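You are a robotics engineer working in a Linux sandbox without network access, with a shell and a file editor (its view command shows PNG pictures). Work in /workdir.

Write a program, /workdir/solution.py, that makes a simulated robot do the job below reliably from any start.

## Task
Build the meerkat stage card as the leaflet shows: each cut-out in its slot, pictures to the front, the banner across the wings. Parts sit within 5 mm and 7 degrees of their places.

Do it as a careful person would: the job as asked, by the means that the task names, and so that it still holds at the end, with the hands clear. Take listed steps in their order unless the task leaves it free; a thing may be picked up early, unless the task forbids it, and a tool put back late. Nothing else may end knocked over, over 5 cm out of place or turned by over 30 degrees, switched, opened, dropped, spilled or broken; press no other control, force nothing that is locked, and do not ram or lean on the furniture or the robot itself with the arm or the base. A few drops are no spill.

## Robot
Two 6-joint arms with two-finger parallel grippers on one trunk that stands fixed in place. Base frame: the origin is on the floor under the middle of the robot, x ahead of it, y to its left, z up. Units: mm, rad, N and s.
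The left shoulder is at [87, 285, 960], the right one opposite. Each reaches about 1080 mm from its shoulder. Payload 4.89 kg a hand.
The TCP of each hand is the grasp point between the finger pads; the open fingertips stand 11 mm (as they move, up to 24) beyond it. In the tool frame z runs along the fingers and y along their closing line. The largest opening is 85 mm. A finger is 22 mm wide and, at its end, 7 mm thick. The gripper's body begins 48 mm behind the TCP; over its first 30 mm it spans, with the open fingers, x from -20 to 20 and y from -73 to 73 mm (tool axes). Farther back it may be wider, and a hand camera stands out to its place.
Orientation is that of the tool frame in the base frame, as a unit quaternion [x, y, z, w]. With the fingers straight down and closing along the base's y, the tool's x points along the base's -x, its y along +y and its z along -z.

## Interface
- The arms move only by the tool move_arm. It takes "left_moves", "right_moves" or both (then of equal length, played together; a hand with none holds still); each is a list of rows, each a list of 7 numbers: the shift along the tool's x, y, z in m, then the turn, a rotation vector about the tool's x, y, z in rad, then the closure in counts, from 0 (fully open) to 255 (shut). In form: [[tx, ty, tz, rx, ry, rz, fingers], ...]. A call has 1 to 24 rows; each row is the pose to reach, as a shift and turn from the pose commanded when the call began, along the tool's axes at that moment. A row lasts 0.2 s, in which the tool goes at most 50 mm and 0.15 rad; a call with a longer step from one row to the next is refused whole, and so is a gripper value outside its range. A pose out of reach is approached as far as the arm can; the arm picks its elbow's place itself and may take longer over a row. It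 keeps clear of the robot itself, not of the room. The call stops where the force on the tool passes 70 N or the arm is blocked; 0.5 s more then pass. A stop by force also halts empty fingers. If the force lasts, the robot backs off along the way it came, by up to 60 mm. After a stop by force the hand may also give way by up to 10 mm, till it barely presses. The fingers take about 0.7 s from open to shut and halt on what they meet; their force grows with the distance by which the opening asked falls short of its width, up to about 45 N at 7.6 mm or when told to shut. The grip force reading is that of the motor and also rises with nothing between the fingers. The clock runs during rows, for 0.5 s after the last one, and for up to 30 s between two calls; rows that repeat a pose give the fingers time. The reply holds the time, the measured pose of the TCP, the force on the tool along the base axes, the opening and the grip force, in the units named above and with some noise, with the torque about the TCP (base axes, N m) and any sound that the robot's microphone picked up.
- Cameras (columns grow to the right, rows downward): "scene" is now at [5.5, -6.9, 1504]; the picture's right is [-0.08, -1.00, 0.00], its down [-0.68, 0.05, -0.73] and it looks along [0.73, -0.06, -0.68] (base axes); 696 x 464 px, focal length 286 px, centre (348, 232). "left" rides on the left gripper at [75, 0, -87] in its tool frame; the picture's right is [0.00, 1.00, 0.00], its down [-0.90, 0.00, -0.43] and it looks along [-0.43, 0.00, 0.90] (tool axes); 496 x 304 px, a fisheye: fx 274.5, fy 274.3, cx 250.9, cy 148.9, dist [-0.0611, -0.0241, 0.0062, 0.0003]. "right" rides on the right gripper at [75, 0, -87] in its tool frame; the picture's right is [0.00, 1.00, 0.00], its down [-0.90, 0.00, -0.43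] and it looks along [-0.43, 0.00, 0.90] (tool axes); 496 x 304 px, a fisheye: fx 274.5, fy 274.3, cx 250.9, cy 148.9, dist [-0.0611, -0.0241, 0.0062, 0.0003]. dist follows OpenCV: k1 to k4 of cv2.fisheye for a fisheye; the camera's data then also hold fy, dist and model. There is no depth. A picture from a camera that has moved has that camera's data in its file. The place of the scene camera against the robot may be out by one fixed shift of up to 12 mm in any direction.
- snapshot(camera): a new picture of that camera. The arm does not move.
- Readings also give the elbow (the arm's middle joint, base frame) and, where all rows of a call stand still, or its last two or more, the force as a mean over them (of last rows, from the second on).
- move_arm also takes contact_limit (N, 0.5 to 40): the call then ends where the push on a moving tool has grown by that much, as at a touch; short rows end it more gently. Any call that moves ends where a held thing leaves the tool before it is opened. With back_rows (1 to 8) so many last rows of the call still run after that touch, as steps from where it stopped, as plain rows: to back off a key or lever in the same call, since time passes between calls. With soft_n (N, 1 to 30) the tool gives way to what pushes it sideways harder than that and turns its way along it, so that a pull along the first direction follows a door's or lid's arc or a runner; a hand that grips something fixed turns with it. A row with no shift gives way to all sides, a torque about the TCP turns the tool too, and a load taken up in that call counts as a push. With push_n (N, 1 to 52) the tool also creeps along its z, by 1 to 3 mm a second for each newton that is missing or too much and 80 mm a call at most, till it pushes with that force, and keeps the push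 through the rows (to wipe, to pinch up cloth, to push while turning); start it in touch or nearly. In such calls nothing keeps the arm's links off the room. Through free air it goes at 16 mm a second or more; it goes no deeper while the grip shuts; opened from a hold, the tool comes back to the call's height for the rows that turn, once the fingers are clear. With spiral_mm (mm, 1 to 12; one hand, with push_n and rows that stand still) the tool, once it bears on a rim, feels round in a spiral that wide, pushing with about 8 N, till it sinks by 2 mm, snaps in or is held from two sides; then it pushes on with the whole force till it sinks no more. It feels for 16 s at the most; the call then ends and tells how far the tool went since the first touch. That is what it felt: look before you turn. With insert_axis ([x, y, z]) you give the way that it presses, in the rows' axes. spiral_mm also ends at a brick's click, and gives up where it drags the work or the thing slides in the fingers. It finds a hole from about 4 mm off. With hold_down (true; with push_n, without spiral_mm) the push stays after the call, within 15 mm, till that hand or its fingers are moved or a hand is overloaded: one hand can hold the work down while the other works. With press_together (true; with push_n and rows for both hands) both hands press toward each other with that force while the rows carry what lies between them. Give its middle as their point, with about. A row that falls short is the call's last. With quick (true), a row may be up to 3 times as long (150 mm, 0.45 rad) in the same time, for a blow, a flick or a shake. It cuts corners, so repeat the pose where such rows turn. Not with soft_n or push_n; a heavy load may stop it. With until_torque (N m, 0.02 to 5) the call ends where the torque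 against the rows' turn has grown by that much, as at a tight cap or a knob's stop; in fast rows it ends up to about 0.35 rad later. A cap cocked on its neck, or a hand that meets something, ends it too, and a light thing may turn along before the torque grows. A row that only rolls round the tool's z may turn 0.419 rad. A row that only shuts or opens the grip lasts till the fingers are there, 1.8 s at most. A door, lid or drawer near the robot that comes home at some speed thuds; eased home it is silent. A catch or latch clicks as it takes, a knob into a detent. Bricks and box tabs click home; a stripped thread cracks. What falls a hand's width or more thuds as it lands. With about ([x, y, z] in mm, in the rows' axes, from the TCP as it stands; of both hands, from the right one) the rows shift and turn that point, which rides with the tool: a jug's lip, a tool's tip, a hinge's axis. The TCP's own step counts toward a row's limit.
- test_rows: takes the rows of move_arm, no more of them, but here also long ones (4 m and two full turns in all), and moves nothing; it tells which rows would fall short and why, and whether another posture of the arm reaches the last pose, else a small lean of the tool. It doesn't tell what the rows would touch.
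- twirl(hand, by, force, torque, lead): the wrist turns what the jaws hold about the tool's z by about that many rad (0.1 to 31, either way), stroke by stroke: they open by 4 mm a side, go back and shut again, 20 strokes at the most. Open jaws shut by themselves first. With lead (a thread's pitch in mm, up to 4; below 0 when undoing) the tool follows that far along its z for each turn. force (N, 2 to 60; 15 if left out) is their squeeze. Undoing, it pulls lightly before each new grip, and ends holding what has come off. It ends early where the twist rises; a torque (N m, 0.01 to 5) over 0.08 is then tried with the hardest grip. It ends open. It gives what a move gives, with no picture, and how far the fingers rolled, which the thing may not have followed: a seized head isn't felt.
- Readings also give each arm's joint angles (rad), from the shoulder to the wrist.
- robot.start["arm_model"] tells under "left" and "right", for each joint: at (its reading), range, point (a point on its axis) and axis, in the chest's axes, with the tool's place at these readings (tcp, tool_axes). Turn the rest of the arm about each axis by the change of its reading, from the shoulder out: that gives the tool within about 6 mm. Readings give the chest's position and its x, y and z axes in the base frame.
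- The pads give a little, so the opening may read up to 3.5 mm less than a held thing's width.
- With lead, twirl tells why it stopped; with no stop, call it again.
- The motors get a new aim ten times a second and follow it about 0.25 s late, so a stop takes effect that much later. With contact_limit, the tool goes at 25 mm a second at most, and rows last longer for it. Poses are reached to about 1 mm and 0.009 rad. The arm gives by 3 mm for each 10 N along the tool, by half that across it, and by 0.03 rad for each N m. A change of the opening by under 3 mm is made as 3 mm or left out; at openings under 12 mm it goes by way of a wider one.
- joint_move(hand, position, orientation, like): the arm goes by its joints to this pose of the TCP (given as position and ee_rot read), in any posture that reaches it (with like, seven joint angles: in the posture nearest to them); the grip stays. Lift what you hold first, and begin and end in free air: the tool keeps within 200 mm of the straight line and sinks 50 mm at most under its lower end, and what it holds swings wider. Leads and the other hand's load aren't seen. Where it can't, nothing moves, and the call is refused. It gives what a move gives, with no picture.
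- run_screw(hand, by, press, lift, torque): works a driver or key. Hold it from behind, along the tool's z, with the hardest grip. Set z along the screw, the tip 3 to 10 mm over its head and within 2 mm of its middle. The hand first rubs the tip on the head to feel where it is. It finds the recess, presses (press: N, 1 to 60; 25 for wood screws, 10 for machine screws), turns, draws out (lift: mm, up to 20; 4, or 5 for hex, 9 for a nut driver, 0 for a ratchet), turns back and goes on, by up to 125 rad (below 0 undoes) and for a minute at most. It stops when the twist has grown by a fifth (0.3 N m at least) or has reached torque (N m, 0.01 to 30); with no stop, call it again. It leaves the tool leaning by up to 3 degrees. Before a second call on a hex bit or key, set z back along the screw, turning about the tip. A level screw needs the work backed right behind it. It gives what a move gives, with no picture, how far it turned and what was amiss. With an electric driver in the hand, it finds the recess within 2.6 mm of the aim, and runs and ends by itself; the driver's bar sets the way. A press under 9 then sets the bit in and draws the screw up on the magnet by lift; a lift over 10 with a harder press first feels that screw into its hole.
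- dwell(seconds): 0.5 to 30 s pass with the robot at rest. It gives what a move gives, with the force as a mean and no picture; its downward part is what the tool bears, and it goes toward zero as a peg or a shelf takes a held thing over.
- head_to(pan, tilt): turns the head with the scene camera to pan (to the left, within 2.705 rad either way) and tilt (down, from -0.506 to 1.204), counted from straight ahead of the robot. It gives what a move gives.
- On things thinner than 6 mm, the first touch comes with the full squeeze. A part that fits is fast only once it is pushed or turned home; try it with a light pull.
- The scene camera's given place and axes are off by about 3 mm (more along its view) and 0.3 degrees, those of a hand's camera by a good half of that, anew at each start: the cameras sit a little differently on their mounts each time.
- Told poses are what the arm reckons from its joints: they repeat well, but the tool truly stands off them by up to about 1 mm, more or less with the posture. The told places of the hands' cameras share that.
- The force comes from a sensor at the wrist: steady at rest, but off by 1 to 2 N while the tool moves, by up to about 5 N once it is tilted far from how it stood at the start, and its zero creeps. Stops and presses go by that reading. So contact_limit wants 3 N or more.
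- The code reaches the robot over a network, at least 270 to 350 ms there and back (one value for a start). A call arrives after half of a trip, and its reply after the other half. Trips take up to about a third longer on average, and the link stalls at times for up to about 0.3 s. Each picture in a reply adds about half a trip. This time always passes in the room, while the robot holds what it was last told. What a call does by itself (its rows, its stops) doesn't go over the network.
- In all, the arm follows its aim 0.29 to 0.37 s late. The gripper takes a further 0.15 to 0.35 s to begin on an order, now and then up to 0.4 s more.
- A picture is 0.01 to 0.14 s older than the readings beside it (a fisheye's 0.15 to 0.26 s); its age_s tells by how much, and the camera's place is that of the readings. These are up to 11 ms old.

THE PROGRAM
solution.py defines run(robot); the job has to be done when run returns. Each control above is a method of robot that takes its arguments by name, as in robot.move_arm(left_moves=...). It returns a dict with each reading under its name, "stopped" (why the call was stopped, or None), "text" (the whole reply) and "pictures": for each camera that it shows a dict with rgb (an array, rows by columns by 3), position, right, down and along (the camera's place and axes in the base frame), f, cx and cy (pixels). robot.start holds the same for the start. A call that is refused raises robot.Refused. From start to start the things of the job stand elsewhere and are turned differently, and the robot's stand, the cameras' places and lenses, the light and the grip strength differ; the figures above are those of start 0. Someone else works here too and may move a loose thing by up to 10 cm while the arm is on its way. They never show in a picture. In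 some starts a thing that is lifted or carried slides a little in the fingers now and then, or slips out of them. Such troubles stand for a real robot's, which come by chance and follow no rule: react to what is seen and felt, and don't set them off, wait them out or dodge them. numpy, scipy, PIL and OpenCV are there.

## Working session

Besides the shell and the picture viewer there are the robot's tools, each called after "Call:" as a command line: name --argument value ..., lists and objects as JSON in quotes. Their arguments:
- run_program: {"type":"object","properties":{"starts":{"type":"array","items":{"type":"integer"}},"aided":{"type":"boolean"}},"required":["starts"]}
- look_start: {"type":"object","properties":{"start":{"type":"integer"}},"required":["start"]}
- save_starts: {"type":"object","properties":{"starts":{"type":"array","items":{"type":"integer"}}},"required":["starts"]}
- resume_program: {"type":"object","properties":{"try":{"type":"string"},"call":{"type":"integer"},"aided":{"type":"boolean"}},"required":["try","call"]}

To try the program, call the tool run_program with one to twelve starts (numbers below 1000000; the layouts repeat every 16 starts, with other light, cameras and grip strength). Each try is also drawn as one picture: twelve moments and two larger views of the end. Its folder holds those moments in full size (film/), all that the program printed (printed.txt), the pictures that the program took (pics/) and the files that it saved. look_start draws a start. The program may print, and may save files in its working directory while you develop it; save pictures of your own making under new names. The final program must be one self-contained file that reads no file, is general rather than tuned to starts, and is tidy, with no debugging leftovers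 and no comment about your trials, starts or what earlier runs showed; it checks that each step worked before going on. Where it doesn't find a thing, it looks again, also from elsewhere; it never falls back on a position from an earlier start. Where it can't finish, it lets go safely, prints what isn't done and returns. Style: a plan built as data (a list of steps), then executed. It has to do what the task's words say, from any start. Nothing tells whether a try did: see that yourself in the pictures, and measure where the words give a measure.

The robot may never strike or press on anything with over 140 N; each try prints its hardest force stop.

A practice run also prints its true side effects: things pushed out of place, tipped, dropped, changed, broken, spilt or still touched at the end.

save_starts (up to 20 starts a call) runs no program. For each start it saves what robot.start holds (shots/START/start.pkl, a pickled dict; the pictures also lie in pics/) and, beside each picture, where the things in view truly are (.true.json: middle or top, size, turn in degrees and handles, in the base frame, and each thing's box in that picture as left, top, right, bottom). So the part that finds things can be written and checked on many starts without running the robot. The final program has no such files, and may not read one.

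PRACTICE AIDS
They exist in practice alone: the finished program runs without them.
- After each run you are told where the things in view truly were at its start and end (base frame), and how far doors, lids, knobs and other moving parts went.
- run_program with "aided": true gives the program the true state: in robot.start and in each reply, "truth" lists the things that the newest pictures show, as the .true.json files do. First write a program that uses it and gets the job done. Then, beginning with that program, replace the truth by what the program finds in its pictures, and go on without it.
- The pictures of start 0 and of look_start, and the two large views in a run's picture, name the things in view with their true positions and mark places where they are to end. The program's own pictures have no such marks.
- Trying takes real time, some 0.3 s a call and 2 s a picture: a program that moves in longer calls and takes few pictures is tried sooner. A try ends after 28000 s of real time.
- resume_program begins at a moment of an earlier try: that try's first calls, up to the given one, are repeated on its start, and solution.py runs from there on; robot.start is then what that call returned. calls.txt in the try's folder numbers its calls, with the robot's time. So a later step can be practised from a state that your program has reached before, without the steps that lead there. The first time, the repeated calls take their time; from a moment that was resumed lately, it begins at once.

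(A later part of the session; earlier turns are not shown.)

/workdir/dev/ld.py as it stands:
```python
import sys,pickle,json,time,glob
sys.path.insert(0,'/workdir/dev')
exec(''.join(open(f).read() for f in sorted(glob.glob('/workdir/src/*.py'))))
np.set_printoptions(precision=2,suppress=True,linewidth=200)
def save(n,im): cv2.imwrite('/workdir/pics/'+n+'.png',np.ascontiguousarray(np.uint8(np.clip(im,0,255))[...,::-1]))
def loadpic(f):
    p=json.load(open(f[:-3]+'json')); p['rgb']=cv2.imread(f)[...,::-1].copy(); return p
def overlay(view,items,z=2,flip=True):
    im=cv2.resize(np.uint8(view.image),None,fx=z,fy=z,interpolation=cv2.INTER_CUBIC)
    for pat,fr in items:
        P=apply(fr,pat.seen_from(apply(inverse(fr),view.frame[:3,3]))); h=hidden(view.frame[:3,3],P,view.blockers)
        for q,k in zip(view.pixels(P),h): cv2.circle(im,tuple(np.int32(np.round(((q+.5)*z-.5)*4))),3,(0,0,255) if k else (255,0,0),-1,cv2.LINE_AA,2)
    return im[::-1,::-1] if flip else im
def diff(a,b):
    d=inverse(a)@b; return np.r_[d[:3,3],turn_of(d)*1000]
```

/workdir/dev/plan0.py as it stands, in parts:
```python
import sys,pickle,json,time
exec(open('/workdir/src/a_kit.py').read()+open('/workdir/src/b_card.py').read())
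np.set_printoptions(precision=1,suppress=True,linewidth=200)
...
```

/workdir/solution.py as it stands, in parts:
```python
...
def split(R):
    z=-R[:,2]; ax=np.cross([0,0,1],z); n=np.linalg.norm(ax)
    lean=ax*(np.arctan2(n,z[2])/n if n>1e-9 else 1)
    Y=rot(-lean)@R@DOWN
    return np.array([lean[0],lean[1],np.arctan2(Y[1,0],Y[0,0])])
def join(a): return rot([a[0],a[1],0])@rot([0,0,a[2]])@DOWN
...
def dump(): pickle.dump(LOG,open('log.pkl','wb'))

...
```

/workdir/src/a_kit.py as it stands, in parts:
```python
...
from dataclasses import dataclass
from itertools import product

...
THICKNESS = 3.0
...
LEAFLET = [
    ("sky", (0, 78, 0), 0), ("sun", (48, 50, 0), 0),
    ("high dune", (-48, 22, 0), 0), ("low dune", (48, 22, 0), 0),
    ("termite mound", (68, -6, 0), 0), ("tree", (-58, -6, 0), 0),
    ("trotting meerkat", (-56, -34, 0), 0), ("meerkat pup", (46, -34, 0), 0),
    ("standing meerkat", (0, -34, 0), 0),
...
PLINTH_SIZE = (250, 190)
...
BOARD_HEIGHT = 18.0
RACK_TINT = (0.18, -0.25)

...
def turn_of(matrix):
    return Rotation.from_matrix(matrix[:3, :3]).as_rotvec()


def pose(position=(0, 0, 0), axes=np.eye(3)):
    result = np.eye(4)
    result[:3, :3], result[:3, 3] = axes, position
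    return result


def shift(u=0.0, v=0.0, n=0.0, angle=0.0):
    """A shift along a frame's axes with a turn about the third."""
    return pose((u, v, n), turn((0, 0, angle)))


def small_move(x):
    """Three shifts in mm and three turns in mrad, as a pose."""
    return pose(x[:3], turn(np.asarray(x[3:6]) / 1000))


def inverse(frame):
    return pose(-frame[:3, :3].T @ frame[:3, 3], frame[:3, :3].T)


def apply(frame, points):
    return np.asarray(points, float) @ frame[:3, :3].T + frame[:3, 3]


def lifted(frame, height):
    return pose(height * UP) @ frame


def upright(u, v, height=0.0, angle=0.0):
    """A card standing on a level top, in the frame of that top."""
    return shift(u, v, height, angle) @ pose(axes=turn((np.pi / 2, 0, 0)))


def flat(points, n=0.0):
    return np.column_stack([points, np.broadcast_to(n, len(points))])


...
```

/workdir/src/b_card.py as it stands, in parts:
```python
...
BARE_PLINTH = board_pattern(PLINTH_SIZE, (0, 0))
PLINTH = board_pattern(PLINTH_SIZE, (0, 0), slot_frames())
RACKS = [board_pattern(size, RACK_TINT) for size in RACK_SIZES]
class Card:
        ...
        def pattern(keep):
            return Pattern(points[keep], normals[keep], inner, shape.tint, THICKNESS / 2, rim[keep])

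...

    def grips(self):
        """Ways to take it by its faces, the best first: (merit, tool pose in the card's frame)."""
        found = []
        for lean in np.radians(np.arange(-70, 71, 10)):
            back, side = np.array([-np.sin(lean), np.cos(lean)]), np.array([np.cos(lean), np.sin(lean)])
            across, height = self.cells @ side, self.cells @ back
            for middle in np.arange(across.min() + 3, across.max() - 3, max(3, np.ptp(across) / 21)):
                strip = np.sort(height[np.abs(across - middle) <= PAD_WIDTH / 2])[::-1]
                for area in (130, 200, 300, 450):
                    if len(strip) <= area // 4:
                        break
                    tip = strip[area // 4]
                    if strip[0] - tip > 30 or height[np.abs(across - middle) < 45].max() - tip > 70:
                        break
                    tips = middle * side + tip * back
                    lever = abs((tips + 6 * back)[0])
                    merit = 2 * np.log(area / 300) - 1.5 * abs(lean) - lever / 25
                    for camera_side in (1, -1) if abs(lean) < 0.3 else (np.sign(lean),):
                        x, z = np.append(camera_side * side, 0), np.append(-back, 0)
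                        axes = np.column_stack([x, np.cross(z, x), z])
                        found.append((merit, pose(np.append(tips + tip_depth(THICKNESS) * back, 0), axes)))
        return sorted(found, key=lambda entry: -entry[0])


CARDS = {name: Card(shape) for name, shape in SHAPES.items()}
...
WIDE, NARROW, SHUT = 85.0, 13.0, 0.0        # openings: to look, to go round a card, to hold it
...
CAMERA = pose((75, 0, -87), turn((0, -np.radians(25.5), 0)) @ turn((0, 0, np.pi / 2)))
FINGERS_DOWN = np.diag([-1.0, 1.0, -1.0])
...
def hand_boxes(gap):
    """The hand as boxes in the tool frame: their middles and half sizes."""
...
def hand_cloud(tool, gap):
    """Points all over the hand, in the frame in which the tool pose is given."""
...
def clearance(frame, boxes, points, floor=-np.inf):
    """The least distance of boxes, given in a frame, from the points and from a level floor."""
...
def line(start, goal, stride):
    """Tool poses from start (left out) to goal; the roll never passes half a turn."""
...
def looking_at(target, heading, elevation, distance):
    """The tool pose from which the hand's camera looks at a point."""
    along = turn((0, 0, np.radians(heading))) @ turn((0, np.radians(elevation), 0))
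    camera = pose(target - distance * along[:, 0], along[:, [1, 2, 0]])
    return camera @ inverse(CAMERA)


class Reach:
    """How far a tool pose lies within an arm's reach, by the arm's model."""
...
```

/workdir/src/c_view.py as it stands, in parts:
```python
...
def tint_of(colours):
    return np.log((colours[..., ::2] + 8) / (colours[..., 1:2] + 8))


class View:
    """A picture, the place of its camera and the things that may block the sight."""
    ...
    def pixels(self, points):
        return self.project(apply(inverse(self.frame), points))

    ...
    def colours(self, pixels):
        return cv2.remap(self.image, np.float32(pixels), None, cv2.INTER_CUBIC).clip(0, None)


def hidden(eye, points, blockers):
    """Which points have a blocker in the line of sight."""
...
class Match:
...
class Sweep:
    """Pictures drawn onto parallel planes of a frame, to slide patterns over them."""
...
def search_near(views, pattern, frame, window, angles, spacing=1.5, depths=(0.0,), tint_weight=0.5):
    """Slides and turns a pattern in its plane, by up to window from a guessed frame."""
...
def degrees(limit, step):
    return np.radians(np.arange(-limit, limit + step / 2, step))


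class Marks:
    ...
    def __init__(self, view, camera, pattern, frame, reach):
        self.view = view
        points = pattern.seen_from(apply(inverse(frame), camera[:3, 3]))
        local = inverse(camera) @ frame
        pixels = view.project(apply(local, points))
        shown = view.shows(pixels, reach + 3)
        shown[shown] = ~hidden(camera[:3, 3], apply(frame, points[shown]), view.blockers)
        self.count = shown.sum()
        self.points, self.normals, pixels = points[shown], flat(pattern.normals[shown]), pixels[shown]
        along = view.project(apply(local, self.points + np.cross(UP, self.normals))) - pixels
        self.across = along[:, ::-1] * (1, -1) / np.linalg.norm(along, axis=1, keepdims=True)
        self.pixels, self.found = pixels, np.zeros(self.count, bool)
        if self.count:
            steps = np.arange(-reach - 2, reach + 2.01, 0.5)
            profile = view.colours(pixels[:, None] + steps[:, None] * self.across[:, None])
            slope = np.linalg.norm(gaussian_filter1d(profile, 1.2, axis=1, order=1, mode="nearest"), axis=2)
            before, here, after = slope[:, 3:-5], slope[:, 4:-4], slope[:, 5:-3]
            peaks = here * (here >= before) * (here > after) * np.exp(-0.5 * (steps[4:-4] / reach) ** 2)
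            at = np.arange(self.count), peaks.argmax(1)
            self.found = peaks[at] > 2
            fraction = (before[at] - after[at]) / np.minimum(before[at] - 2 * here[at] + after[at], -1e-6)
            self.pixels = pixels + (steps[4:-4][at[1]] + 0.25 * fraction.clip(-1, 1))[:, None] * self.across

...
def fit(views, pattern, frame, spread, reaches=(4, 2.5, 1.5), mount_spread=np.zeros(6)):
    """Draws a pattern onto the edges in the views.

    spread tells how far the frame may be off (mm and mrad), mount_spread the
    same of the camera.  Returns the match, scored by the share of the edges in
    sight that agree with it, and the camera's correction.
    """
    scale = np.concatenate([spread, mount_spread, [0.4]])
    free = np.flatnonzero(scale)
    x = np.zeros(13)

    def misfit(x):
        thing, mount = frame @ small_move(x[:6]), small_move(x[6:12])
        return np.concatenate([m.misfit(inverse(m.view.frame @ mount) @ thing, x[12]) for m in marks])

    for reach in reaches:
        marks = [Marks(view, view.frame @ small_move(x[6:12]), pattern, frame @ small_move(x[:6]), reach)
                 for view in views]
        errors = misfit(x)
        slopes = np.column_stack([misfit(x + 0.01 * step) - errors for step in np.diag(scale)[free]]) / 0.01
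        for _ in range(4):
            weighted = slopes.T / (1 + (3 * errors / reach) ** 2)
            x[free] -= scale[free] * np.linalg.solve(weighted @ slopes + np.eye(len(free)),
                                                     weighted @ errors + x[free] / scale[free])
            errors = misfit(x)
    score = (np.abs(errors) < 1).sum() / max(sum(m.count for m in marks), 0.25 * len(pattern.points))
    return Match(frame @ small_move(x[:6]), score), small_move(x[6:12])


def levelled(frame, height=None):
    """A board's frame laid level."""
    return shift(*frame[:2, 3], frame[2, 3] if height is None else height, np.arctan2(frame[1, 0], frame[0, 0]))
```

```bash
cd /workdir && python3 - <<'EOF'
s=open('src/c_view.py').read()
s=s.replace("""        self.count = shown.sum()
        self.points, self.normals""","""        self.points, self.normals""")
s=s.replace("np.zeros(self.count, bool)\n        if self.count:","np.zeros(len(pixels), bool)\n        if len(pixels):")
s=s.replace("at = np.arange(self.count), peaks.argmax(1)","at = np.arange(len(pixels)), peaks.argmax(1)")
s=s.replace("""    score = (np.abs(errors) < 1).sum() / max(sum(m.count for m in marks), 0.25 * len(pattern.points))
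    return Match(frame @ small_move(x[:6]), score), small_move(x[6:12])""","""    in_sight = np.vstack([m.normals[:, :2] for m in marks]) ** 2
    agreeing = in_sight[np.concatenate([m.found for m in marks])][np.abs(errors) < 1]
    shares = agreeing.sum(0) / np.maximum(in_sight.sum(0), 0.2 * (pattern.normals ** 2).sum(0))
    return Match(frame @ small_move(x[:6]), shares.min()), small_move(x[6:12])""")
open('src/c_view.py','w').write(s)
s=open('src/a_kit.py').read()
s=s.replace("RACK_TINT = (0.18, -0.25)","RACK_TINT = (0.10, -0.12)\nPLINTH_TINT = (0.09, -0.21)")
open('src/a_kit.py','w').write(s)
EOF
cat > src/d_arm.py <<'EOF'


# --------------------------------------------------------------------- arms

class Trouble(Exception):
    """Something did not go as planned."""


def distance(a, b):
    return np.linalg.norm(a[:3, 3] - b[:3, 3])


class Arm:
    def __init__(self, robot, side):
        self.robot, self.side = robot, side
        self.outward = 1 if side == "left" else -1
        self.reach = Reach(robot.start, side)
        self.rest = pose(self.reach.base + (500, 30 * self.outward, 90), FINGERS_DOWN)
        self.mount = np.eye(4)          # the camera's true pose against its told one
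        self.white = PLINTH_TINT        # how this camera sees the plinth's top
        self.opening = WIDE
        self.part = None
        self._read(robot.start)

    def _read(self, reply):
        axes = Rotation.from_quat(reply[f"{self.side}_ee_rot"]).as_matrix()
        self.tool = pose(reply[f"{self.side}_position"], axes)
        self.force = np.array(reply[f"{self.side}_force"])
        self.gap = reply[f"{self.side}_finger_gap"]

    def play(self, poses, **options):
        """Goes through the poses, one a row.  Tells whether a contact_limit ended it."""
        closure = 255 * (1 - self.opening / WIDE)
        for first in range(0, len(poses), 24):
            batch = poses[first:first + 24]
            steps = [inverse(self.tool) @ goal for goal in batch]
            rows = [np.hstack([step[:3, 3] / 1000, turn_of(step), closure]).tolist() for step in steps]
            try:
                reply = self.robot.move_arm(**{f"{self.side}_moves": rows}, **options)
            except self.robot.Refused as refusal:
                raise Trouble(f"a move of the {self.side} arm was refused: {refusal}") from None
            self._read(reply)
            DEV.moved(self, batch, options, reply)  #DEV
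            if self.part and self.gap < THICKNESS / 2:
                name = self.part.name
                self.part.leave(None)
                raise Trouble(f"the {name} slipped out of the fingers")
            if reply["stopped"] and options:
                return True
            if reply["stopped"] or distance(self.tool, batch[-1]) > 8:
                raise Trouble(f"the {self.side} arm did not get through: {reply['stopped'] or 'it fell short'}")
        return False

    def go(self, *goals, stride=35.0, **options):
        """Goes along straight lines, with a short rest at each corner."""
        poses, start = [], self.tool
        for goal in goals:
            poses += line(start, goal, np.clip(distance(start, goal) / 3, min(stride, 4), stride)) + [goal]
            start = goal
        return self.play(poses, **options)

    def settle(self):
        self.play([self.tool] * 2)

    def set_opening(self, opening):
        if opening != self.opening:
            self.opening = opening
            self.play([self.tool])

    def within_reach(self, tool):
        """The pose, drawn toward the shoulder as far as is needed."""
        inward = (self.reach.base - tool[:3, 3]) * (1, 1, 0)
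        for share in np.arange(0, 0.5, 0.01):
            if self.reach(pose(share * inward) @ tool) > 20:
                break
        return pose(share * inward) @ tool


@dataclass(eq=False)
class Hold:
    arm: Arm
    grip: np.ndarray        # the tool's pose in the card's frame
    merit: float = 0.0


@dataclass(eq=False)
class Part:
    name: str
    card: Card
    place: np.ndarray           # its frame in the plinth's, once it is set up
    frame: np.ndarray = None    # where it is while it is neither held nor set up, if known
    hold: Hold = None
    set_up: bool = False

    def take(self, hold):
        if self.hold:
            self.hold.arm.part = None
        self.hold, self.set_up, hold.arm.part = hold, False, self

    def leave(self, frame):
        self.hold.arm.part = None
        self.hold, self.frame = None, frame
EOF
cat > src/e_stage.py <<'EOF'


# ------------------------------------------------ what is known, and planning

LIFT = 30.0             # a card is drawn out of a slot, and held over one, by this much
LEAST_ROOM = 2.5        # between the hand and anything else, at a slot
AMPLE_ROOM = 7.0
TRAVEL_ROOM = 14.0
NARROW_HAND = hand_boxes(NARROW)


class Stage:
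    """Where everything is, and the ways of the hands among it."""

    def __init__(self, robot):
        self.robot = robot
        self.arms = [Arm(robot, "left"), Arm(robot, "right")]
        self.parts = [Part(name, CARDS[name], upright(*place, angle)) for name, place, angle in LEAFLET]
        self.plinth = None
        self.level = -np.inf        # the height of the plinth's and the racks' tops
        self.racks = []

    def other(self, arm):
        return self.arms[arm is self.arms[0]]

    def goal(self, part):
        return self.plinth @ part.place

    def where(self, part):
        if part.hold:
            return part.hold.arm.tool @ inverse(part.hold.grip)
        return self.goal(part) if part.set_up else part.frame

    def cloud(self, without=(), hands=()):
        """Points all over the cut-outs and these hands."""
        clouds = [apply(self.where(part), part.card.cloud) for part in self.parts
                  if part not in without and self.where(part) is not None]
        clouds += [hand_cloud(arm.tool, arm.gap) for arm in hands]
        return np.vstack([np.zeros((0, 3))] + clouds)

    def look(self, arm, at=None):
        """A view from a hand; a part that is looked at doesn't block it."""
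        picture = self.robot.snapshot(camera=arm.side)["pictures"][arm.side]
        DEV.looked(self, arm, picture)  #DEV
        return View(picture, arm.mount, arm.white, self.cloud([at], self.arms))

    # Ways

    def route(self, arm, goal):
        """The corners of the shortest free way among those that rise and draw back at either end."""
        cloud = self.cloud([arm.part], [self.other(arm)])
        bodies = [(np.eye(4), hand_boxes(max(arm.opening, arm.gap)))]
        if arm.part:
            bodies.append((inverse(arm.part.hold.grip), arm.part.card.box))

        def exits(tool):
            for rise, back in product((0, 30, 70, 130), (0, 130)):
                yield [tool, lifted(tool, rise), pose((-back, 0, rise)) @ tool]

        def free(tool, start_room):
            room = min(TRAVEL_ROOM, 1.5 + 0.12 * distance(tool, goal), start_room + 0.12 * distance(tool, arm.tool))
            return arm.reach(tool) > 2 and room_at(tool) >= room

        def room_at(tool):
            return min(clearance(tool @ frame, boxes, cloud, self.level) for frame, boxes in bodies)

        start_room = min(1.5, room_at(arm.tool) - 1.5)
        routes = [out + back[::-1] for out, back in product(exits(arm.tool), exits(goal))]
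        for corners in sorted(routes, key=lambda route: sum(map(distance, route, route[1:]))):
            legs = [(a, b) for a, b in zip(corners, corners[1:]) if not np.allclose(a, b)]
            if all(arm.reach(b) > 2 for _, b in legs) and all(
                    free(tool, start_room) for leg in legs for tool in line(*leg, 12)):
                return [b for _, b in legs]
        raise Trouble(f"the {arm.side} hand has no free way")

    def travel(self, arm, goal):
        arm.go(*self.route(arm, goal))

    def park(self, arm):
        if distance(arm.tool, arm.rest) > 20:
            self.travel(arm, arm.rest)

    # Holds

    def working_room(self, hold, frame, cloud):
        """The hand's room as it comes down to a card at this frame; 0 if that is out of reach."""
        tool = frame @ hold.grip
        if min(hold.arm.reach(tool), hold.arm.reach(lifted(tool, LIFT))) < 6:
            return 0.0
        room = AMPLE_ROOM
        for height in np.linspace(0, LIFT, 4):
            room = min(room, clearance(lifted(tool, height), NARROW_HAND, cloud, self.level))
            if room < LEAST_ROOM:
                return 0.0
        return room

    def serving(self, part, holds, frame, most=None):
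        """Those of the holds that work at this frame, with less merit where they are cramped."""
        cloud = self.cloud([part])
        cloud = cloud[np.linalg.norm(cloud - frame[:3, 3], axis=1) < 400]
        found, ample = [], 0
        for hold in holds:
            room = self.working_room(hold, frame, cloud)
            if room:
                found.append(Hold(hold.arm, hold.grip, hold.merit - 0.5 * (AMPLE_ROOM - room)))
                ample += room == AMPLE_ROOM
                if ample == most:
                    break
        return sorted(found, key=lambda hold: -hold.merit)

    def all_holds(self, part, arms):
        return [Hold(arm, grip, merit) for merit, grip in part.card.grips for arm in arms]

    def meeting(self, part, giver, taker):
        """The card's frame for a hand-over before the plinth, or None if these holds can't meet."""
        left, right = sorted((giver, taker), key=lambda hold: -hold.arm.outward)
        a, b = left.grip[:3, 2], right.grip[:3, 2]
        pads = [apply(hold.grip, (0, 0, 14)) for hold in (giver, taker)]
        if giver.arm is taker.arm or not -0.45 < a @ b < 0.55 or np.linalg.norm(pads[0] - pads[1]) < 26:
            return None
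        axes = Rotation.align_vectors([(0, -1, -1), (0, 1, -1)], [a, b])[0].as_matrix()
        middle = apply(self.plinth, (0, -PLINTH_SIZE[1] / 2 - 30, 125))
        frame = pose(middle - axes @ np.mean(pads, 0), axes)
        if frame[0, 2] > 0.5 or min(hold.arm.reach(frame @ hold.grip) for hold in (giver, taker)) < 15:
            return None
        hand = hand_cloud(giver.grip, giver.arm.gap if giver is part.hold else NARROW)
        return frame if clearance(taker.grip, NARROW_HAND, hand) > 4.5 else None

    def best_hold(self, part, holds):
        """The best hold that works at the part's place, else the best that can be handed on to such."""
        direct = self.serving(part, holds, self.goal(part), most=1)
        if direct:
            return direct[0]
        last = self.serving(part, self.all_holds(part, self.arms), self.goal(part))
        pairs = sorted(product(holds, last), key=lambda pair: -pair[0].merit - pair[1].merit)
        for first, second in pairs:
            if self.meeting(part, first, second) is not None:
                return first
        raise Trouble(f"there is no way to bring the {part.name} to its place")

    def watch_pose(self, arm, part, frame):
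        """A free pose from which this hand's camera sees the card's face well."""
        cloud = self.cloud(hands=[self.other(arm)])
        blockers = self.cloud([part], [self.other(arm)])[::2]
        points = apply(frame, flat(part.card.whole.points[::4], THICKNESS / 2))
        target = apply(frame, (0, min(25, part.card.high[1] / 2), 0))
        choices = []
        for heading, elevation, span in product(range(-60, 61, 20), (20, 35, 50), (190, 230, 280)):
            tool = looking_at(target, heading, elevation, span)
            sight = (tool @ CAMERA)[:3, 2]
            facing = abs(sight @ frame[:3, 2]) / np.hypot(*sight[:2])
            cost = np.arccos(min(facing, 1)) + span / 250 + abs(elevation - 35) / 60 + heading * arm.outward / 600
            choices.append((cost, tool))
        best, least = None, np.inf
        for cost, tool in sorted(choices, key=lambda choice: choice[0]):
            if cost < least and arm.reach(tool) > 15 and clearance(tool, hand_boxes(WIDE), cloud, self.level) > 16:
                cost += 2 * hidden((tool @ CAMERA)[:3, 3], points, blockers).mean()
                if cost < least:
                    best, least = tool, cost
        if best is None:
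            raise Trouble(f"the {arm.side} hand can't get a look at the {part.name}")
        return best
EOF
cat > src/f_job.py <<'EOF'


# ------------------------------------------------------------------ the job

PLINTH_SPREAD = (5, 5, 1, 3, 3, 20)
IN_PLANE_SPREAD = (5, 5, 0.3, 0, 0, 50)


class Builder(Stage):
    """The actions that the plan is made of."""

    # Finding things

    def find_boards(self):
        """Finds the plinth and the racks with the head's camera."""
        for arm in self.arms:
            self.park(arm)
        for pan, tilt in ((0, 0.75), (0.35, 0.75), (-0.35, 0.75), (0, 1.0), (0, 0.5)):
            self.robot.head_to(pan=pan, tilt=tilt)
            self.robot.dwell(seconds=0.5)
            views = [View(self.robot.snapshot(camera="scene")["pictures"]["scene"], white=PLINTH_TINT)]
            ahead = shift(angle=-np.pi / 2)
            sweep = Sweep(views, ahead, (-550, 350), (550, 1250), 5, np.arange(560, 941, 20))
            guess = sweep.best(BARE_PLINTH, degrees(40, 5))
            plinth, _ = fit(views, BARE_PLINTH, guess.frame, (10, 10, 20, 0, 0, 50), (3, 2, 1.5))
            sweep = Sweep(views, plinth.frame, (-700, -400), (700, 400), 4)
            racks = [sweep.best(pattern, degrees(40, 2.5)) for pattern in RACKS]
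            DEV.say("boards", plinth.score, plinth.frame[:3, 3], [(r.score, r.frame[:3, 3]) for r in racks])  #DEV
            if plinth.score > 0.6 and min(rack.score for rack in racks) > 0.45:
                self.plinth, self.level = plinth.frame, plinth.frame[2, 3]
                self.racks = [rack.frame for rack in racks]
                return
        raise Trouble("the plinth and the racks are not in sight")

    def tour(self, arm, poses, headroom):
        """Views from these poses, with the fingers high enough for whatever stands below."""
        views = []
        for tool in poses:
            lowest = clearance(tool, hand_boxes(WIDE), np.zeros((0, 3)), self.level + headroom)
            self.travel(arm, arm.within_reach(lifted(tool, max(0, -lowest))))
            arm.settle()
            views.append(self.look(arm))
        return views

    def calibrate(self, arm):
        """Learns how the hand's camera sits on its mount, from views of the plinth."""
        self.park(self.other(arm))
        poses = [looking_at(apply(self.plinth, (u * -arm.outward, v, 0)), heading * arm.outward, elevation, 270)
                 for u, v, heading, elevation in ((0, 20, 0, 45), (0, 0, 0, 65), (0, -20, -90, 65), (50, -20, -60, 42),
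                                                  (60, -60, -90, 85), (0, -30, 90, 65), (90, -40, 30, 60))]
        arm.mount, arm.white = np.eye(4), PLINTH_TINT
        views = self.tour(arm, poses, 150)
        guess = search_near(views[:2], PLINTH, self.plinth, 40, degrees(6, 1), 2, np.arange(-30, 31, 3))
        plinth, _ = fit(views, PLINTH, guess.frame, (5, 5, 5, 0, 0, 20), (6, 4))
        plinth, mount = fit(views, PLINTH, plinth.frame, (5, 5, 5, 1, 1, 20), (4, 3, 2, 1.5), (1.5, 1.5, 2, 3, 3, 3))
        DEV.say("calibration", arm.side, guess.score, plinth.score, DEV.diff(levelled(self.plinth), plinth.frame), plinth.frame[:3, 3], DEV.diff(np.eye(4), mount))  #DEV
        if plinth.score < 0.6:
            raise Trouble(f"the {arm.side} camera doesn't show the plinth where it was expected")
        self.plinth, self.level = levelled(plinth.frame), plinth.frame[2, 3]
        self.racks = [levelled(rack, self.level) for rack in self.racks]
        top = views[1].pixels(apply(plinth.frame, flat(PLINTH.inner)))
        arm.mount, arm.white = mount, tint_of(np.median(views[1].colours(top[None])[0], 0))

    def scan_rack(self, index):
        """Pictures a rack from the front and the sides."""
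        rack = self.racks[index]
        arm = min(self.arms, key=lambda arm: np.linalg.norm(arm.reach.base - rack[:3, 3]))
        self.park(self.other(arm))
        poses = [looking_at(apply(rack, (0, 0, 30)), heading, elevation, 300)
                 for heading, elevation in ((-25, 42), (0, 35), (25, 42), (0, 55))]
        views = self.tour(arm, poses, 145)
        DEV.keep(f"rack{index}", views)  #DEV


def run(robot):
    builder = Builder(robot)
    builder.find_boards()
    for arm in builder.arms:
        builder.calibrate(arm)
    for index in (0, 1):
        builder.scan_rack(index)
    DEV.keep("state", (builder.plinth, builder.racks))  #DEV
EOF
python3 - <<'EOF'
s=open('/workdir/src/b_card.py').read()
s=s.replace("    def grips(self):","    @cached_property\n    def grips(self):")
open('/workdir/src/b_card.py','w').write(s)
s=open('/workdir/src/a_kit.py').read()
s=s.replace("from itertools","from functools import cached_property\nfrom itertools")
open('/workdir/src/a_kit.py','w').write(s)
EOF
cat > src/z_dev.py <<'EOF'


import pickle, time
np.set_printoptions(precision=2, suppress=True, linewidth=220)
class DEV:
    log = []; t = 0; calls = 0; truth = None; pics = 0
    @staticmethod
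    def say(*a):
        DEV.write('[%d %ds]' % (DEV.calls, DEV.t), *[round(float(x), 2) if isinstance(x, (float, np.floating)) else x for x in a])
    @staticmethod
    def write(*a):
        with open('dev.txt', 'a') as f: print(*a, file=f)
    @staticmethod
    def diff(a, b):
        d = inverse(a) @ b; return np.r_[d[:3, 3], turn_of(d) * 1000]
    @staticmethod
    def moved(arm, batch, options, reply):
        DEV.calls += 1; DEV.t = reply['t']
        e = np.r_[arm.tool[:3, 3] - batch[-1][:3, 3], turn_of(arm.tool @ inverse(batch[-1])) * 1000]
        DEV.write('      mv', arm.side[0], len(batch), arm.tool[:3, 3].round(1), 'err', e.round(1), 'f', arm.force, 'gap', arm.gap, options or '', (reply['stopped'] or '')[:90],
                  *[l for l in reply['text'].split('\n') if 'sound' in l or 'short' in l])
    @staticmethod
    def looked(stage, arm, picture):
        DEV.calls += 1
    @staticmethod
    def keep(name, thing):
        def plain(x):
            if isinstance(x, View): d = dict(vars(x)); d['image'] = np.uint8(d['image']); d['blockers'] = np.float32(d['blockers']); return ('view', d)
            if isinstance(x, (list, tuple)): return [plain(y) for y in x]
            return x
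        pickle.dump(plain(thing), open('k_%s.pkl' % name.replace(' ', '_'), 'wb'))
EOF
cat > dev/build.py <<'EOF'
import glob,sys
final='--final' in sys.argv
t=''.join(open(f).read() for f in sorted(glob.glob('/workdir/src/*.py')) if not(final and 'z_dev' in f))
if final: t=''.join(l for l in t.splitlines(True) if not l.rstrip().endswith('#DEV'))
open('/workdir/solution.py','w').write(t); compile(t,'solution.py','exec'); print(len(t.splitlines()),'lines')
EOF
cat >> dev/ld.py <<'EOF'
def kept(run,name):
    def un(x):
        if isinstance(x,tuple) and x[0]=='view':
            v=View.__new__(View); v.__dict__.update(x[1]); v.image=np.float32(v.image); return v
        if isinstance(x,list): return [un(y) for y in x]
        return x
    return un(pickle.load(open(glob.glob('/workdir/runs/%s/k_%s.pkl'%(run,name))[0],'rb')))
EOF
python3 dev/build.py
```

```text
951 lines
```

Call:
run_program --starts '[20,22]' --aided true

```text
start 20: the program ran to its end; ended at 137 s after 76 calls; force stops 0; side effects: none; picture: runs/011_start20/film.png
truly, at the start (base frame, mm): sky panel middle [965.0, 325.0, 807.0], turned -90.0 degrees; sun cut-out middle [910.0, 285.0, 800.0], turned -90.0 degrees; high dune cut-out middle [855.0, -285.0, 777.0], turned -90.0 degrees; low dune cut-out middle [800.0, 280.0, 772.0], turned -90.0 degrees; tree cut-out middle [910.0, -190.0, 793.0], turned -90.0 degrees; termite mound cut-out middle [855.0, 325.0, 781.0], turned -90.0 degrees; trotting meerkat cut-out middle [800.0, 380.0, 777.0], turned -90.0 degrees; standing meerkat cut-out middle [855.0, 387.0, 790.0], turned -90.0 degrees; meerkat pup cut-out middle [745.0, 263.0, 771.0], turned -90.0 degrees; grass cut-out middle [745.0, 385.0, 762.0],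 turned -90.0 degrees; grass cut-out middle [855.0, -175.0, 762.0], turned -90.0 degrees; boulder cut-out middle [745.0, 325.0, 762.0], turned -90.0 degrees; aloe cut-out middle [855.0, 263.0, 768.0], turned -90.0 degrees; purple wing middle [910.0, 385.0, 811.0], turned -90.0 degrees; purple wing middle [910.0, -300.0, 811.0], turned -90.0 degrees; greeting banner middle [800.0, -245.0, 763.0], turned -90.0 degrees
truly, at the end (base frame, mm): sky panel middle [965.0, 325.0, 807.0], turned -90.0 degrees; sun cut-out middle [910.0, 285.0, 800.0], turned -90.0 degrees; high dune cut-out middle [855.0, -285.0, 777.0], turned -90.0 degrees; low dune cut-out middle [800.0, 280.0, 772.0], turned -90.0 degrees; tree cut-out middle [910.0, -190.0, 793.0], turned -90.0 degrees; termite mound cut-out middle [855.0, 325.0, 781.0], turned -90.0 degrees; trotting meerkat cut-out middle [800.0, 380.0, 777.0], turned -90.0 degrees; standing meerkat cut-out middle [855.0, 387.0, 790.0], turned -90.0 degrees; meerkat pup cut-out middle [745.0, 263.0, 771.0], turned -90.0 degrees; grass cut-out middle [745.0, 385.0, 762.0], turned -90.0 degrees; grass cut-out middle [855.0, -175.0, 762.0], turned -90.0 degrees; boulder cut-out middle [745.0, 325.0, 762.0], turned -90.0 degrees; aloe cut-out middle [855.0, 263.0, 768.0], turned -90.0 degrees; purple wing middle [910.0, 385.0, 811.0], turned -90.0 degrees; purple wing middle [910.0, -300.0, 811.0], turned -90.0 degrees; greeting banner middle [800.0, -245.0, 763.0], turned -90.0 degrees

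start 22: the program ran to its end; ended at 138 s after 76 calls; force stops 0; side effects: none; picture: runs/011_start22/film.png
truly, at the start (base frame, mm): sky panel middle [915.0, 225.0, 807.0], turned -90.0 degrees; sun cut-out middle [860.0, 185.0, 800.0], turned -90.0 degrees; high dune cut-out middle [805.0, -385.0, 777.0], turned -90.0 degrees; low dune cut-out middle [750.0, 180.0, 772.0], turned -90.0 degrees; tree cut-out middle [860.0, -290.0, 793.0], turned -90.0 degrees; termite mound cut-out middle [805.0, 225.0, 781.0], turned -90.0 degrees; trotting meerkat cut-out middle [750.0, 280.0, 777.0], turned -90.0 degrees; standing meerkat cut-out middle [805.0, 287.0, 790.0], turned -90.0 degrees; meerkat pup cut-out middle [695.0, 163.0, 771.0], turned -90.0 degrees; grass cut-out middle [695.0, 285.0, 762.0], turned -90.0 degrees; grass cut-out middle [805.0, -275.0, 762.0], turned -90.0 degrees; boulder cut-out middle [695.0, 225.0, 762.0], turned -90.0 degrees; aloe cut-out middle [805.0, 163.0, 768.0], turned -90.0 degrees; purple wing middle [860.0, 285.0, 811.0], turned -90.0 degrees; purple wing middle [860.0, -400.0, 811.0], turned -90.0 degrees; greeting banner middle [750.0, -345.0, 763.0], turned -90.0 degrees
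truly, at the end (base frame, mm): sky panel middle [915.0, 225.0, 807.0], turned -90.0 degrees; sun cut-out middle [860.0, 185.0, 800.0], turned -90.0 degrees; high dune cut-out middle [805.0, -385.0, 777.0], turned -90.0 degrees; low dune cut-out middle [750.0, 180.0, 772.0], turned -90.0 degrees; tree cut-out middle [860.0, -290.0, 793.0], turned -90.0 degrees; termite mound cut-out middle [805.0, 225.0, 781.0], turned -90.0 degrees; trotting meerkat cut-out middle [750.0, 280.0, 777.0], turned -90.0 degrees; standing meerkat cut-out middle [805.0, 287.0, 790.0], turned -90.0 degrees; meerkat pup cut-out middle [695.0, 163.0, 771.0], turned -90.0 degrees; grass cut-out middle [695.0, 285.0, 762.0], turned -90.0 degrees; grass cut-out middle [805.0, -275.0, 762.0], turned -90.0 degrees; boulder cut-out middle [695.0, 225.0, 762.0], turned -90.0 degrees; aloe cut-out middle [805.0, 163.0, 768.0], turned -90.0 degrees; purple wing middle [860.0, 285.0, 811.0], turned -90.0 degrees; purple wing middle [860.0, -400.0, 811.0], turned -90.0 degrees; greeting banner middle [750.0, -345.0, 763.0], turned -90.0 degrees
```

```bash
cd /workdir; cat runs/011_start20/dev.txt | cut -c1-200; grep -v " mv " runs/011_start22/dev.txt
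```

```text
      mv l 4 [ 559.7  450.2 1049.7] err [-0.3  0.1 -0.1  0.   0.   0. ] f [-0.1 -0.3  0.5] gap 85.2  
      mv r 12 [ 560.2 -450.3 1049.3] err [ 0.2 -0.4 -0.5  2.   0.   0. ] f [-0.4  0.1 -0.1] gap 85.2  
[2 5s] boards 1.0 [872.74  48.36 764.95] [(np.float32(0.81734324), array([836.03, 324.26, 764.95])), (np.float32(0.88109255), array([ 857.51, -247.68,  764.95]))]
      mv l 15 [801.6  47.9 928.7] err [ 0.  -0.5 -0.1 -0.3 -3.4  2. ] f [0.1 1.7 1.8] gap 85.2  
      mv l 2 [801.6  48.3 928.9] err [ 0.   0.4  0.2 -2.  -0.  -0.3] f [-0.7  1.4  1.6] gap 85.2  
      mv l 4 [833.   48.3 924.9] err [ 0.1 -0.1 -1.   4.   1.3 -0. ] f [-0.6  0.7  0.1] gap 85.2  
      mv l 2 [833.1  48.3 925.3] err [ 0.1  0.   0.4  0.  -2.  -0. ] f [-1.   0.5  0.4] gap 85.2  
      mv l 14 [852.9  88.3 926.2] err [0.2 0.1 0.3 1.2 1.4 0. ] f [-1.1  0.   0.4] gap 85.2  
      mv l 2 [852.8  88.2 926.3] err [-0.1 -0.1  0.1  0.  -0.   2.8] f [-1.  -0.1  0. ] gap 85.2  
      mv l 9 [804.1 183.8 928.7] err [ 0.5  0.6 -0.5 -6.5  5.7 -3.1] f [0.4 1.3 0.4] gap 85.2  
      mv l 2 [804.1 183.6 928.6] err [ 0.  -0.2 -0.1  0.1 -0.5 -2.7] f [0.5 1.5 0.2] gap 85.2  
      mv l 11 [812.1  92.  929.1] err [-0.5  0.   0.2  2.  -1.6  1.1] f [-0.9  0.6  0.3] gap 85.2  
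      mv l 2 [812.1  92.  929.1] err [ 0.   0.   0.  -1.6 -1.6  1.1] f [-0.6  0.1  0.3] gap 85.2  
      mv l 24 [832.9  21.6 925.4] err [ 0.5  0.2 -0.8  4.   1.1  0.6] f [-0.9  1.   0.2] gap 85.2  
      mv l 4 [835.1  12.9 926.2] err [ 0.2  0.4  0.3 -1.2  1.4 -0. ] f [-0.8  0.5 -0.6] gap 85.2  
      mv l 2 [835.2  12.9 926.2] err [ 0.1  0.   0.  -0.  -0.  -2.8] f [-0.9  0.4 -0.2] gap 85.2  
      mv l 10 [786.2 110.5 926.1] err [-0.1 -1.  -0.5 -0.9  1.7  2.8] f [-0.8  0.6  0.2] gap 85.2  
      mv l 2 [786.1 110.3 926.2] err [-0.1 -0.2  0.1 -0.1 -0.   1.9] f [-1.   0.5  0. ] gap 85.2  
[24 48s] calibration left 1.15 0.89 [-3.12 -2.65 -6.9  -0.34  0.24 -1.9 ] [870.09  51.47 758.05] [ 1.91 -1.15 -1.38  0.63  0.6  -0.38]
      mv l 14 [ 559.9  450.7 1049.8] err [-0.1  0.6  0.   2.  -6.   0. ] f [-1.   0.4 -0.5] gap 85.2  
      mv r 18 [799.   51.7 920.9] err [ 0.1  0.2 -1.  -0.   2.8  0. ] f [ 0.7 -1.  -1.3] gap 85.2  
      mv r 2 [799.   51.4 921.2] err [ 0.  -0.3  0.3  0.   0.   0. ] f [ 0.5 -0.8 -1. ] gap 85.2  
      mv r 4 [806.7  37.6 919.9] err [-0.4  0.3  0.9 -2.  -2.7 -2. ] f [ 0.3 -0.6 -0.1] gap 85.2  
      mv r 2 [806.7  37.7 919.7] err [ 0.   0.1 -0.2  0.   0.   2. ] f [ 0.3 -0.6 -0.3] gap 85.2  
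      mv r 14 [826.7  -1.5 918.7] err [ 0.3 -0.1 -0.3  3.1  0.   1.4] f [0.4 0.  0.6] gap 85.2  
      mv r 2 [826.8  -1.6 918.6] err [ 0.1 -0.1 -0.1  0.   0.   0. ] f [0.5 0.  0.7] gap 85.2  
      mv r 9 [800.2 -83.6 922.5] err [-0.9 -0.1  0.2 -5.  -5.  -2.7] f [-0.6 -0.8 -1.6] gap 85.2  
      mv r 2 [800.2 -83.4 922.2] err [ 0.   0.2 -0.3 -1.   1.7  0.2] f [-0.4 -0.9 -1.5] gap 85.2  
      mv r 11 [780.4  -9.7 922.6] err [ 0.3 -0.3  0.6  2.4 -0.   0. ] f [ 1.3 -0.2  0.7] gap 85.2  
      mv r 2 [780.5  -9.8 922.7] err [ 0.1 -0.1  0.1  0.   0.   0. ] f [ 1.2 -0.2  0.3] gap 85.2  
      mv r 24 [791.9  53.4 919.5] err [ 0.   0.6  0.1  2.4  3.4 -0.9] f [ 0.2 -0.9  0. ] gap 85.2  
      mv r 4 [793.6  60.2 918.7] err [ 0.3 -0.4 -0.3 -0.2 -2.8  1.4] f [-0.4 -0.1  0.2] gap 85.2  
      mv r 2 [793.6  60.2 918.7] err [ 0.   0.   0.   0.  -0.   1.4] f [-0.2 -0.5  0.1] gap 85.2  
      mv r 10 [783.5 -12.  919.6] err [-0.4 -0.1 -0.1 -0.6  4.1 -0.9] f [ 0.4 -0.1  0.3] gap 85.2  
      mv r 2 [783.4 -11.8 919.4] err [-0.1  0.2 -0.2  0.   0.   0. ] f [ 0.2 -0.4  0.3] gap 85.2  
[47 93s] calibration right 1.14 0.86 [ 1.09  1.44  1.64 -0.4   0.89 -2.08] [871.53  50.38 759.69] [ 1.35  0.02  1.25  0.64 -0.33  1.62]
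      mv r 16 [ 559.8 -449.9 1050.1] err [-0.2  0.   0.3  2.  -2.  -6. ] f [ 0.2 -0.1 -0.1] gap 85.2  
      mv l 8 [727.1 374.9 938.6] err [ 0.2 -0.2 -0.2 -0.1  7.2  0.1] f [0.1 2.  2.3] gap 85.2  
      mv l 2 [727.1 374.9 938.6] err [ 0.   0.   0.  -0.4 -1.9  0.1] f [0.2 1.9 2.1] gap 85.2  
      mv l 7 [697.8 323.9 922.5] err [-0.6 -0.4 -0.5  1.9 -2.7  0.5] f [0.1 2.4 2.4] gap 85.2  
      mv l 2 [697.9 323.9 922.7] err [ 0.1  0.   0.2  0.5  0.  -1.9] f [0.1 2.4 2. ] gap 85.2  
      mv l 7 [727.  273.7 938.6] err [ 0.1  0.3 -0.2 -2.1 -1.3 -1.2] f [-1.1  2.2  1.3] gap 85.2  
      mv l 2 [726.9 273.8 938.6] err [-0.1  0.1  0.  -1.9 -0.4 -0.4] f [-1.2  2.1  1.5] gap 85.2  
      mv l 7 [752.4 324.4 962.5] err [ 0.1  0.1  0.5  0.2  3.7 -2. ] f [-1.   1.2  0.5] gap 85.2  
      mv l 2 [752.4 324.3 962.4] err [ 0.  -0.1 -0.1  0.   0.   0. ] f [-1.3  1.   0.4] gap 85.2  
      mv l 9 [ 559.5  449.4 1049.3] err [-0.5 -0.7 -0.5  0.  -6.   6. ] f [-0.4  0.7  0. ] gap 85.2  
      mv r 11 [ 746.7 -195.6  938.1] err [-1.7  1.2 -0.7 -2.5  1.7  6.1] f [ 0.8 -0.1 -0.9] gap 85.2  
      mv r 2 [ 746.6 -195.9  938.2] err [-0.1 -0.3  0.1  1.5 -2.3  0.5] f [ 0.7 -0.2 -0.9] gap 85.2  
      mv r 7 [ 720.1 -247.9  923.5] err [ 0.2 -0.2  0.5 -0.  -0.8  0. ] f [ 0.5  0.4 -1.5] gap 85.2  
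      mv r 2 [ 720.1 -247.9  923.4] err [ 0.   0.  -0.1  0.5 -0.  -1.9] f [ 0.6  0.3 -1.3] gap 85.2  
      mv r 7 [ 748.5 -298.3  938.4] err [ 0.1  0.2 -0.4 -2.9  4.5 -2.9] f [ 0.7 -0.4 -1.3] gap 85.2  
      mv r 2 [ 748.5 -298.1  938.3] err [ 0.   0.2 -0.1  0.   0.   0. ] f [ 0.6 -0.6 -1.3] gap 85.2  
      mv r 7 [ 773.5 -247.8  962. ] err [-0.3 -0.1 -0.  -2.2 -2.3  1.8] f [ 0.3 -0.5 -0.6] gap 85.2  
      mv r 2 [ 773.5 -247.9  962.1] err [ 0.  -0.1  0.1  2.   0.   0.2] f [ 0.4 -0.5 -0.7] gap 85.2  
[2 4s] boards 1.0 [814.73 -47.36 766.62] [(np.float32(0.854727), array([782.05, 228.56, 766.62])), (np.float32(0.9915776), array([ 799.46, -343.4 ,  766.62]))]
[24 49s] calibration left 1.17 0.85 [ 3.45  5.7  -8.63  0.2  -0.53 -2.5 ] [820.45 -50.8  757.99] [-0.32 -0.9  -0.85  1.19  1.39 -0.08]
[47 94s] calibration right 1.17 0.8 [ 1.11 -0.37  1.19 -0.19 -0.37  0.33] [820.08 -51.91 759.18] [ 1.   -1.28 -1.93 -3.57  0.21  3.41]
```

```bash
cd /workdir && cat > dev/t5.py <<'EOF'
exec(open('/workdir/dev/ld.py').read())
NOM={'sky':[(915,275)],'sun':[(860,235)],'high dune':[(805,-335)],'low dune':[(750,230)],'tree':[(860,-240)],'termite mound':[(805,275)],'trotting meerkat':[(750,330)],'standing meerkat':[(805,337)],'meerkat pup':[(695,213)],'grass':[(695,335),(805,-225)],'boulder':[(695,275)],'aloe':[(805,213)],'wing':[(860,335),(860,-350)],'banner':[(750,-295)]}
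T={}
for run,(dx,dy) in (('011_start20',(50,50)),('011_start22',(0,-50))):
    ims=[]
    for i in (0,1):
        V=kept(run,'rack%d'%i); items=[]
        for n,ps in NOM.items():
            for x,y in ps:
                if (y<0)!=i: continue
                F=shift(x+dx,y+dy,758,-np.pi/2)@upright(0,0); c=CARDS[n]; items.append((c.standing,F))
                cols=np.vstack([v.colours(v.pixels(apply(F,flat(c.standing.inner,1.5)))[None])[0] for v in V])
                T.setdefault(n,[]).append(np.median(tint_of(cols),0)-V[0].white)
        ims+=[overlay(v,items,1) for v in V]; print(V[0].white)
    if '20' in run: save('m1',np.vstack([np.hstack(ims[i:i+4]) for i in (0,4)]))
for n in T: print(n,*T[n],SHAPES[n].tint)
EOF
python3 dev/t5.py
```

```text
[ 0.1  -0.26]
[ 0.15 -0.27]
[ 0.09 -0.27]
[ 0.08 -0.23]
sky [-0.29  0.36] [-0.3   0.35] (-0.45, 0.5)
sun [ 0.13 -0.78] [ 0.14 -0.79] (0.1, -0.9)
low dune [0.3  0.08] [0.31 0.09] (0.35, 0.1)
termite mound [ 0.61 -0.08] [ 0.62 -0.08] (0.75, -0.15)
trotting meerkat [ 0.19 -0.19] [ 0.18 -0.19] (0.22, -0.3)
standing meerkat [ 0.18 -0.2 ] [ 0.18 -0.21] (0.22, -0.3)
meerkat pup [ 0.17 -0.18] [ 0.17 -0.17] (0.22, -0.3)
grass [-0.15 -0.28] [-0.18 -0.31] [-0.17 -0.31] [-0.17 -0.29] (-0.15, -0.4)
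boulder [-0.02  0.13] [-0.02  0.14] (0.0, 0.12)
aloe [-0.48  0.11] [-0.5  0.1] (-0.55, 0.1)
wing [0.22 0.7 ] [0.22 0.71] [0.23 0.71] [0.21 0.72] (0.35, 0.75)
high dune [ 0.34 -0.44] [ 0.33 -0.42] (0.4, -0.6)
tree [-0.27 -0.35] [-0.43 -0.31] (-0.45, -0.45)
banner [-0.01  0.1 ] [-0.03  0.12] (0.0, 0.08)
```

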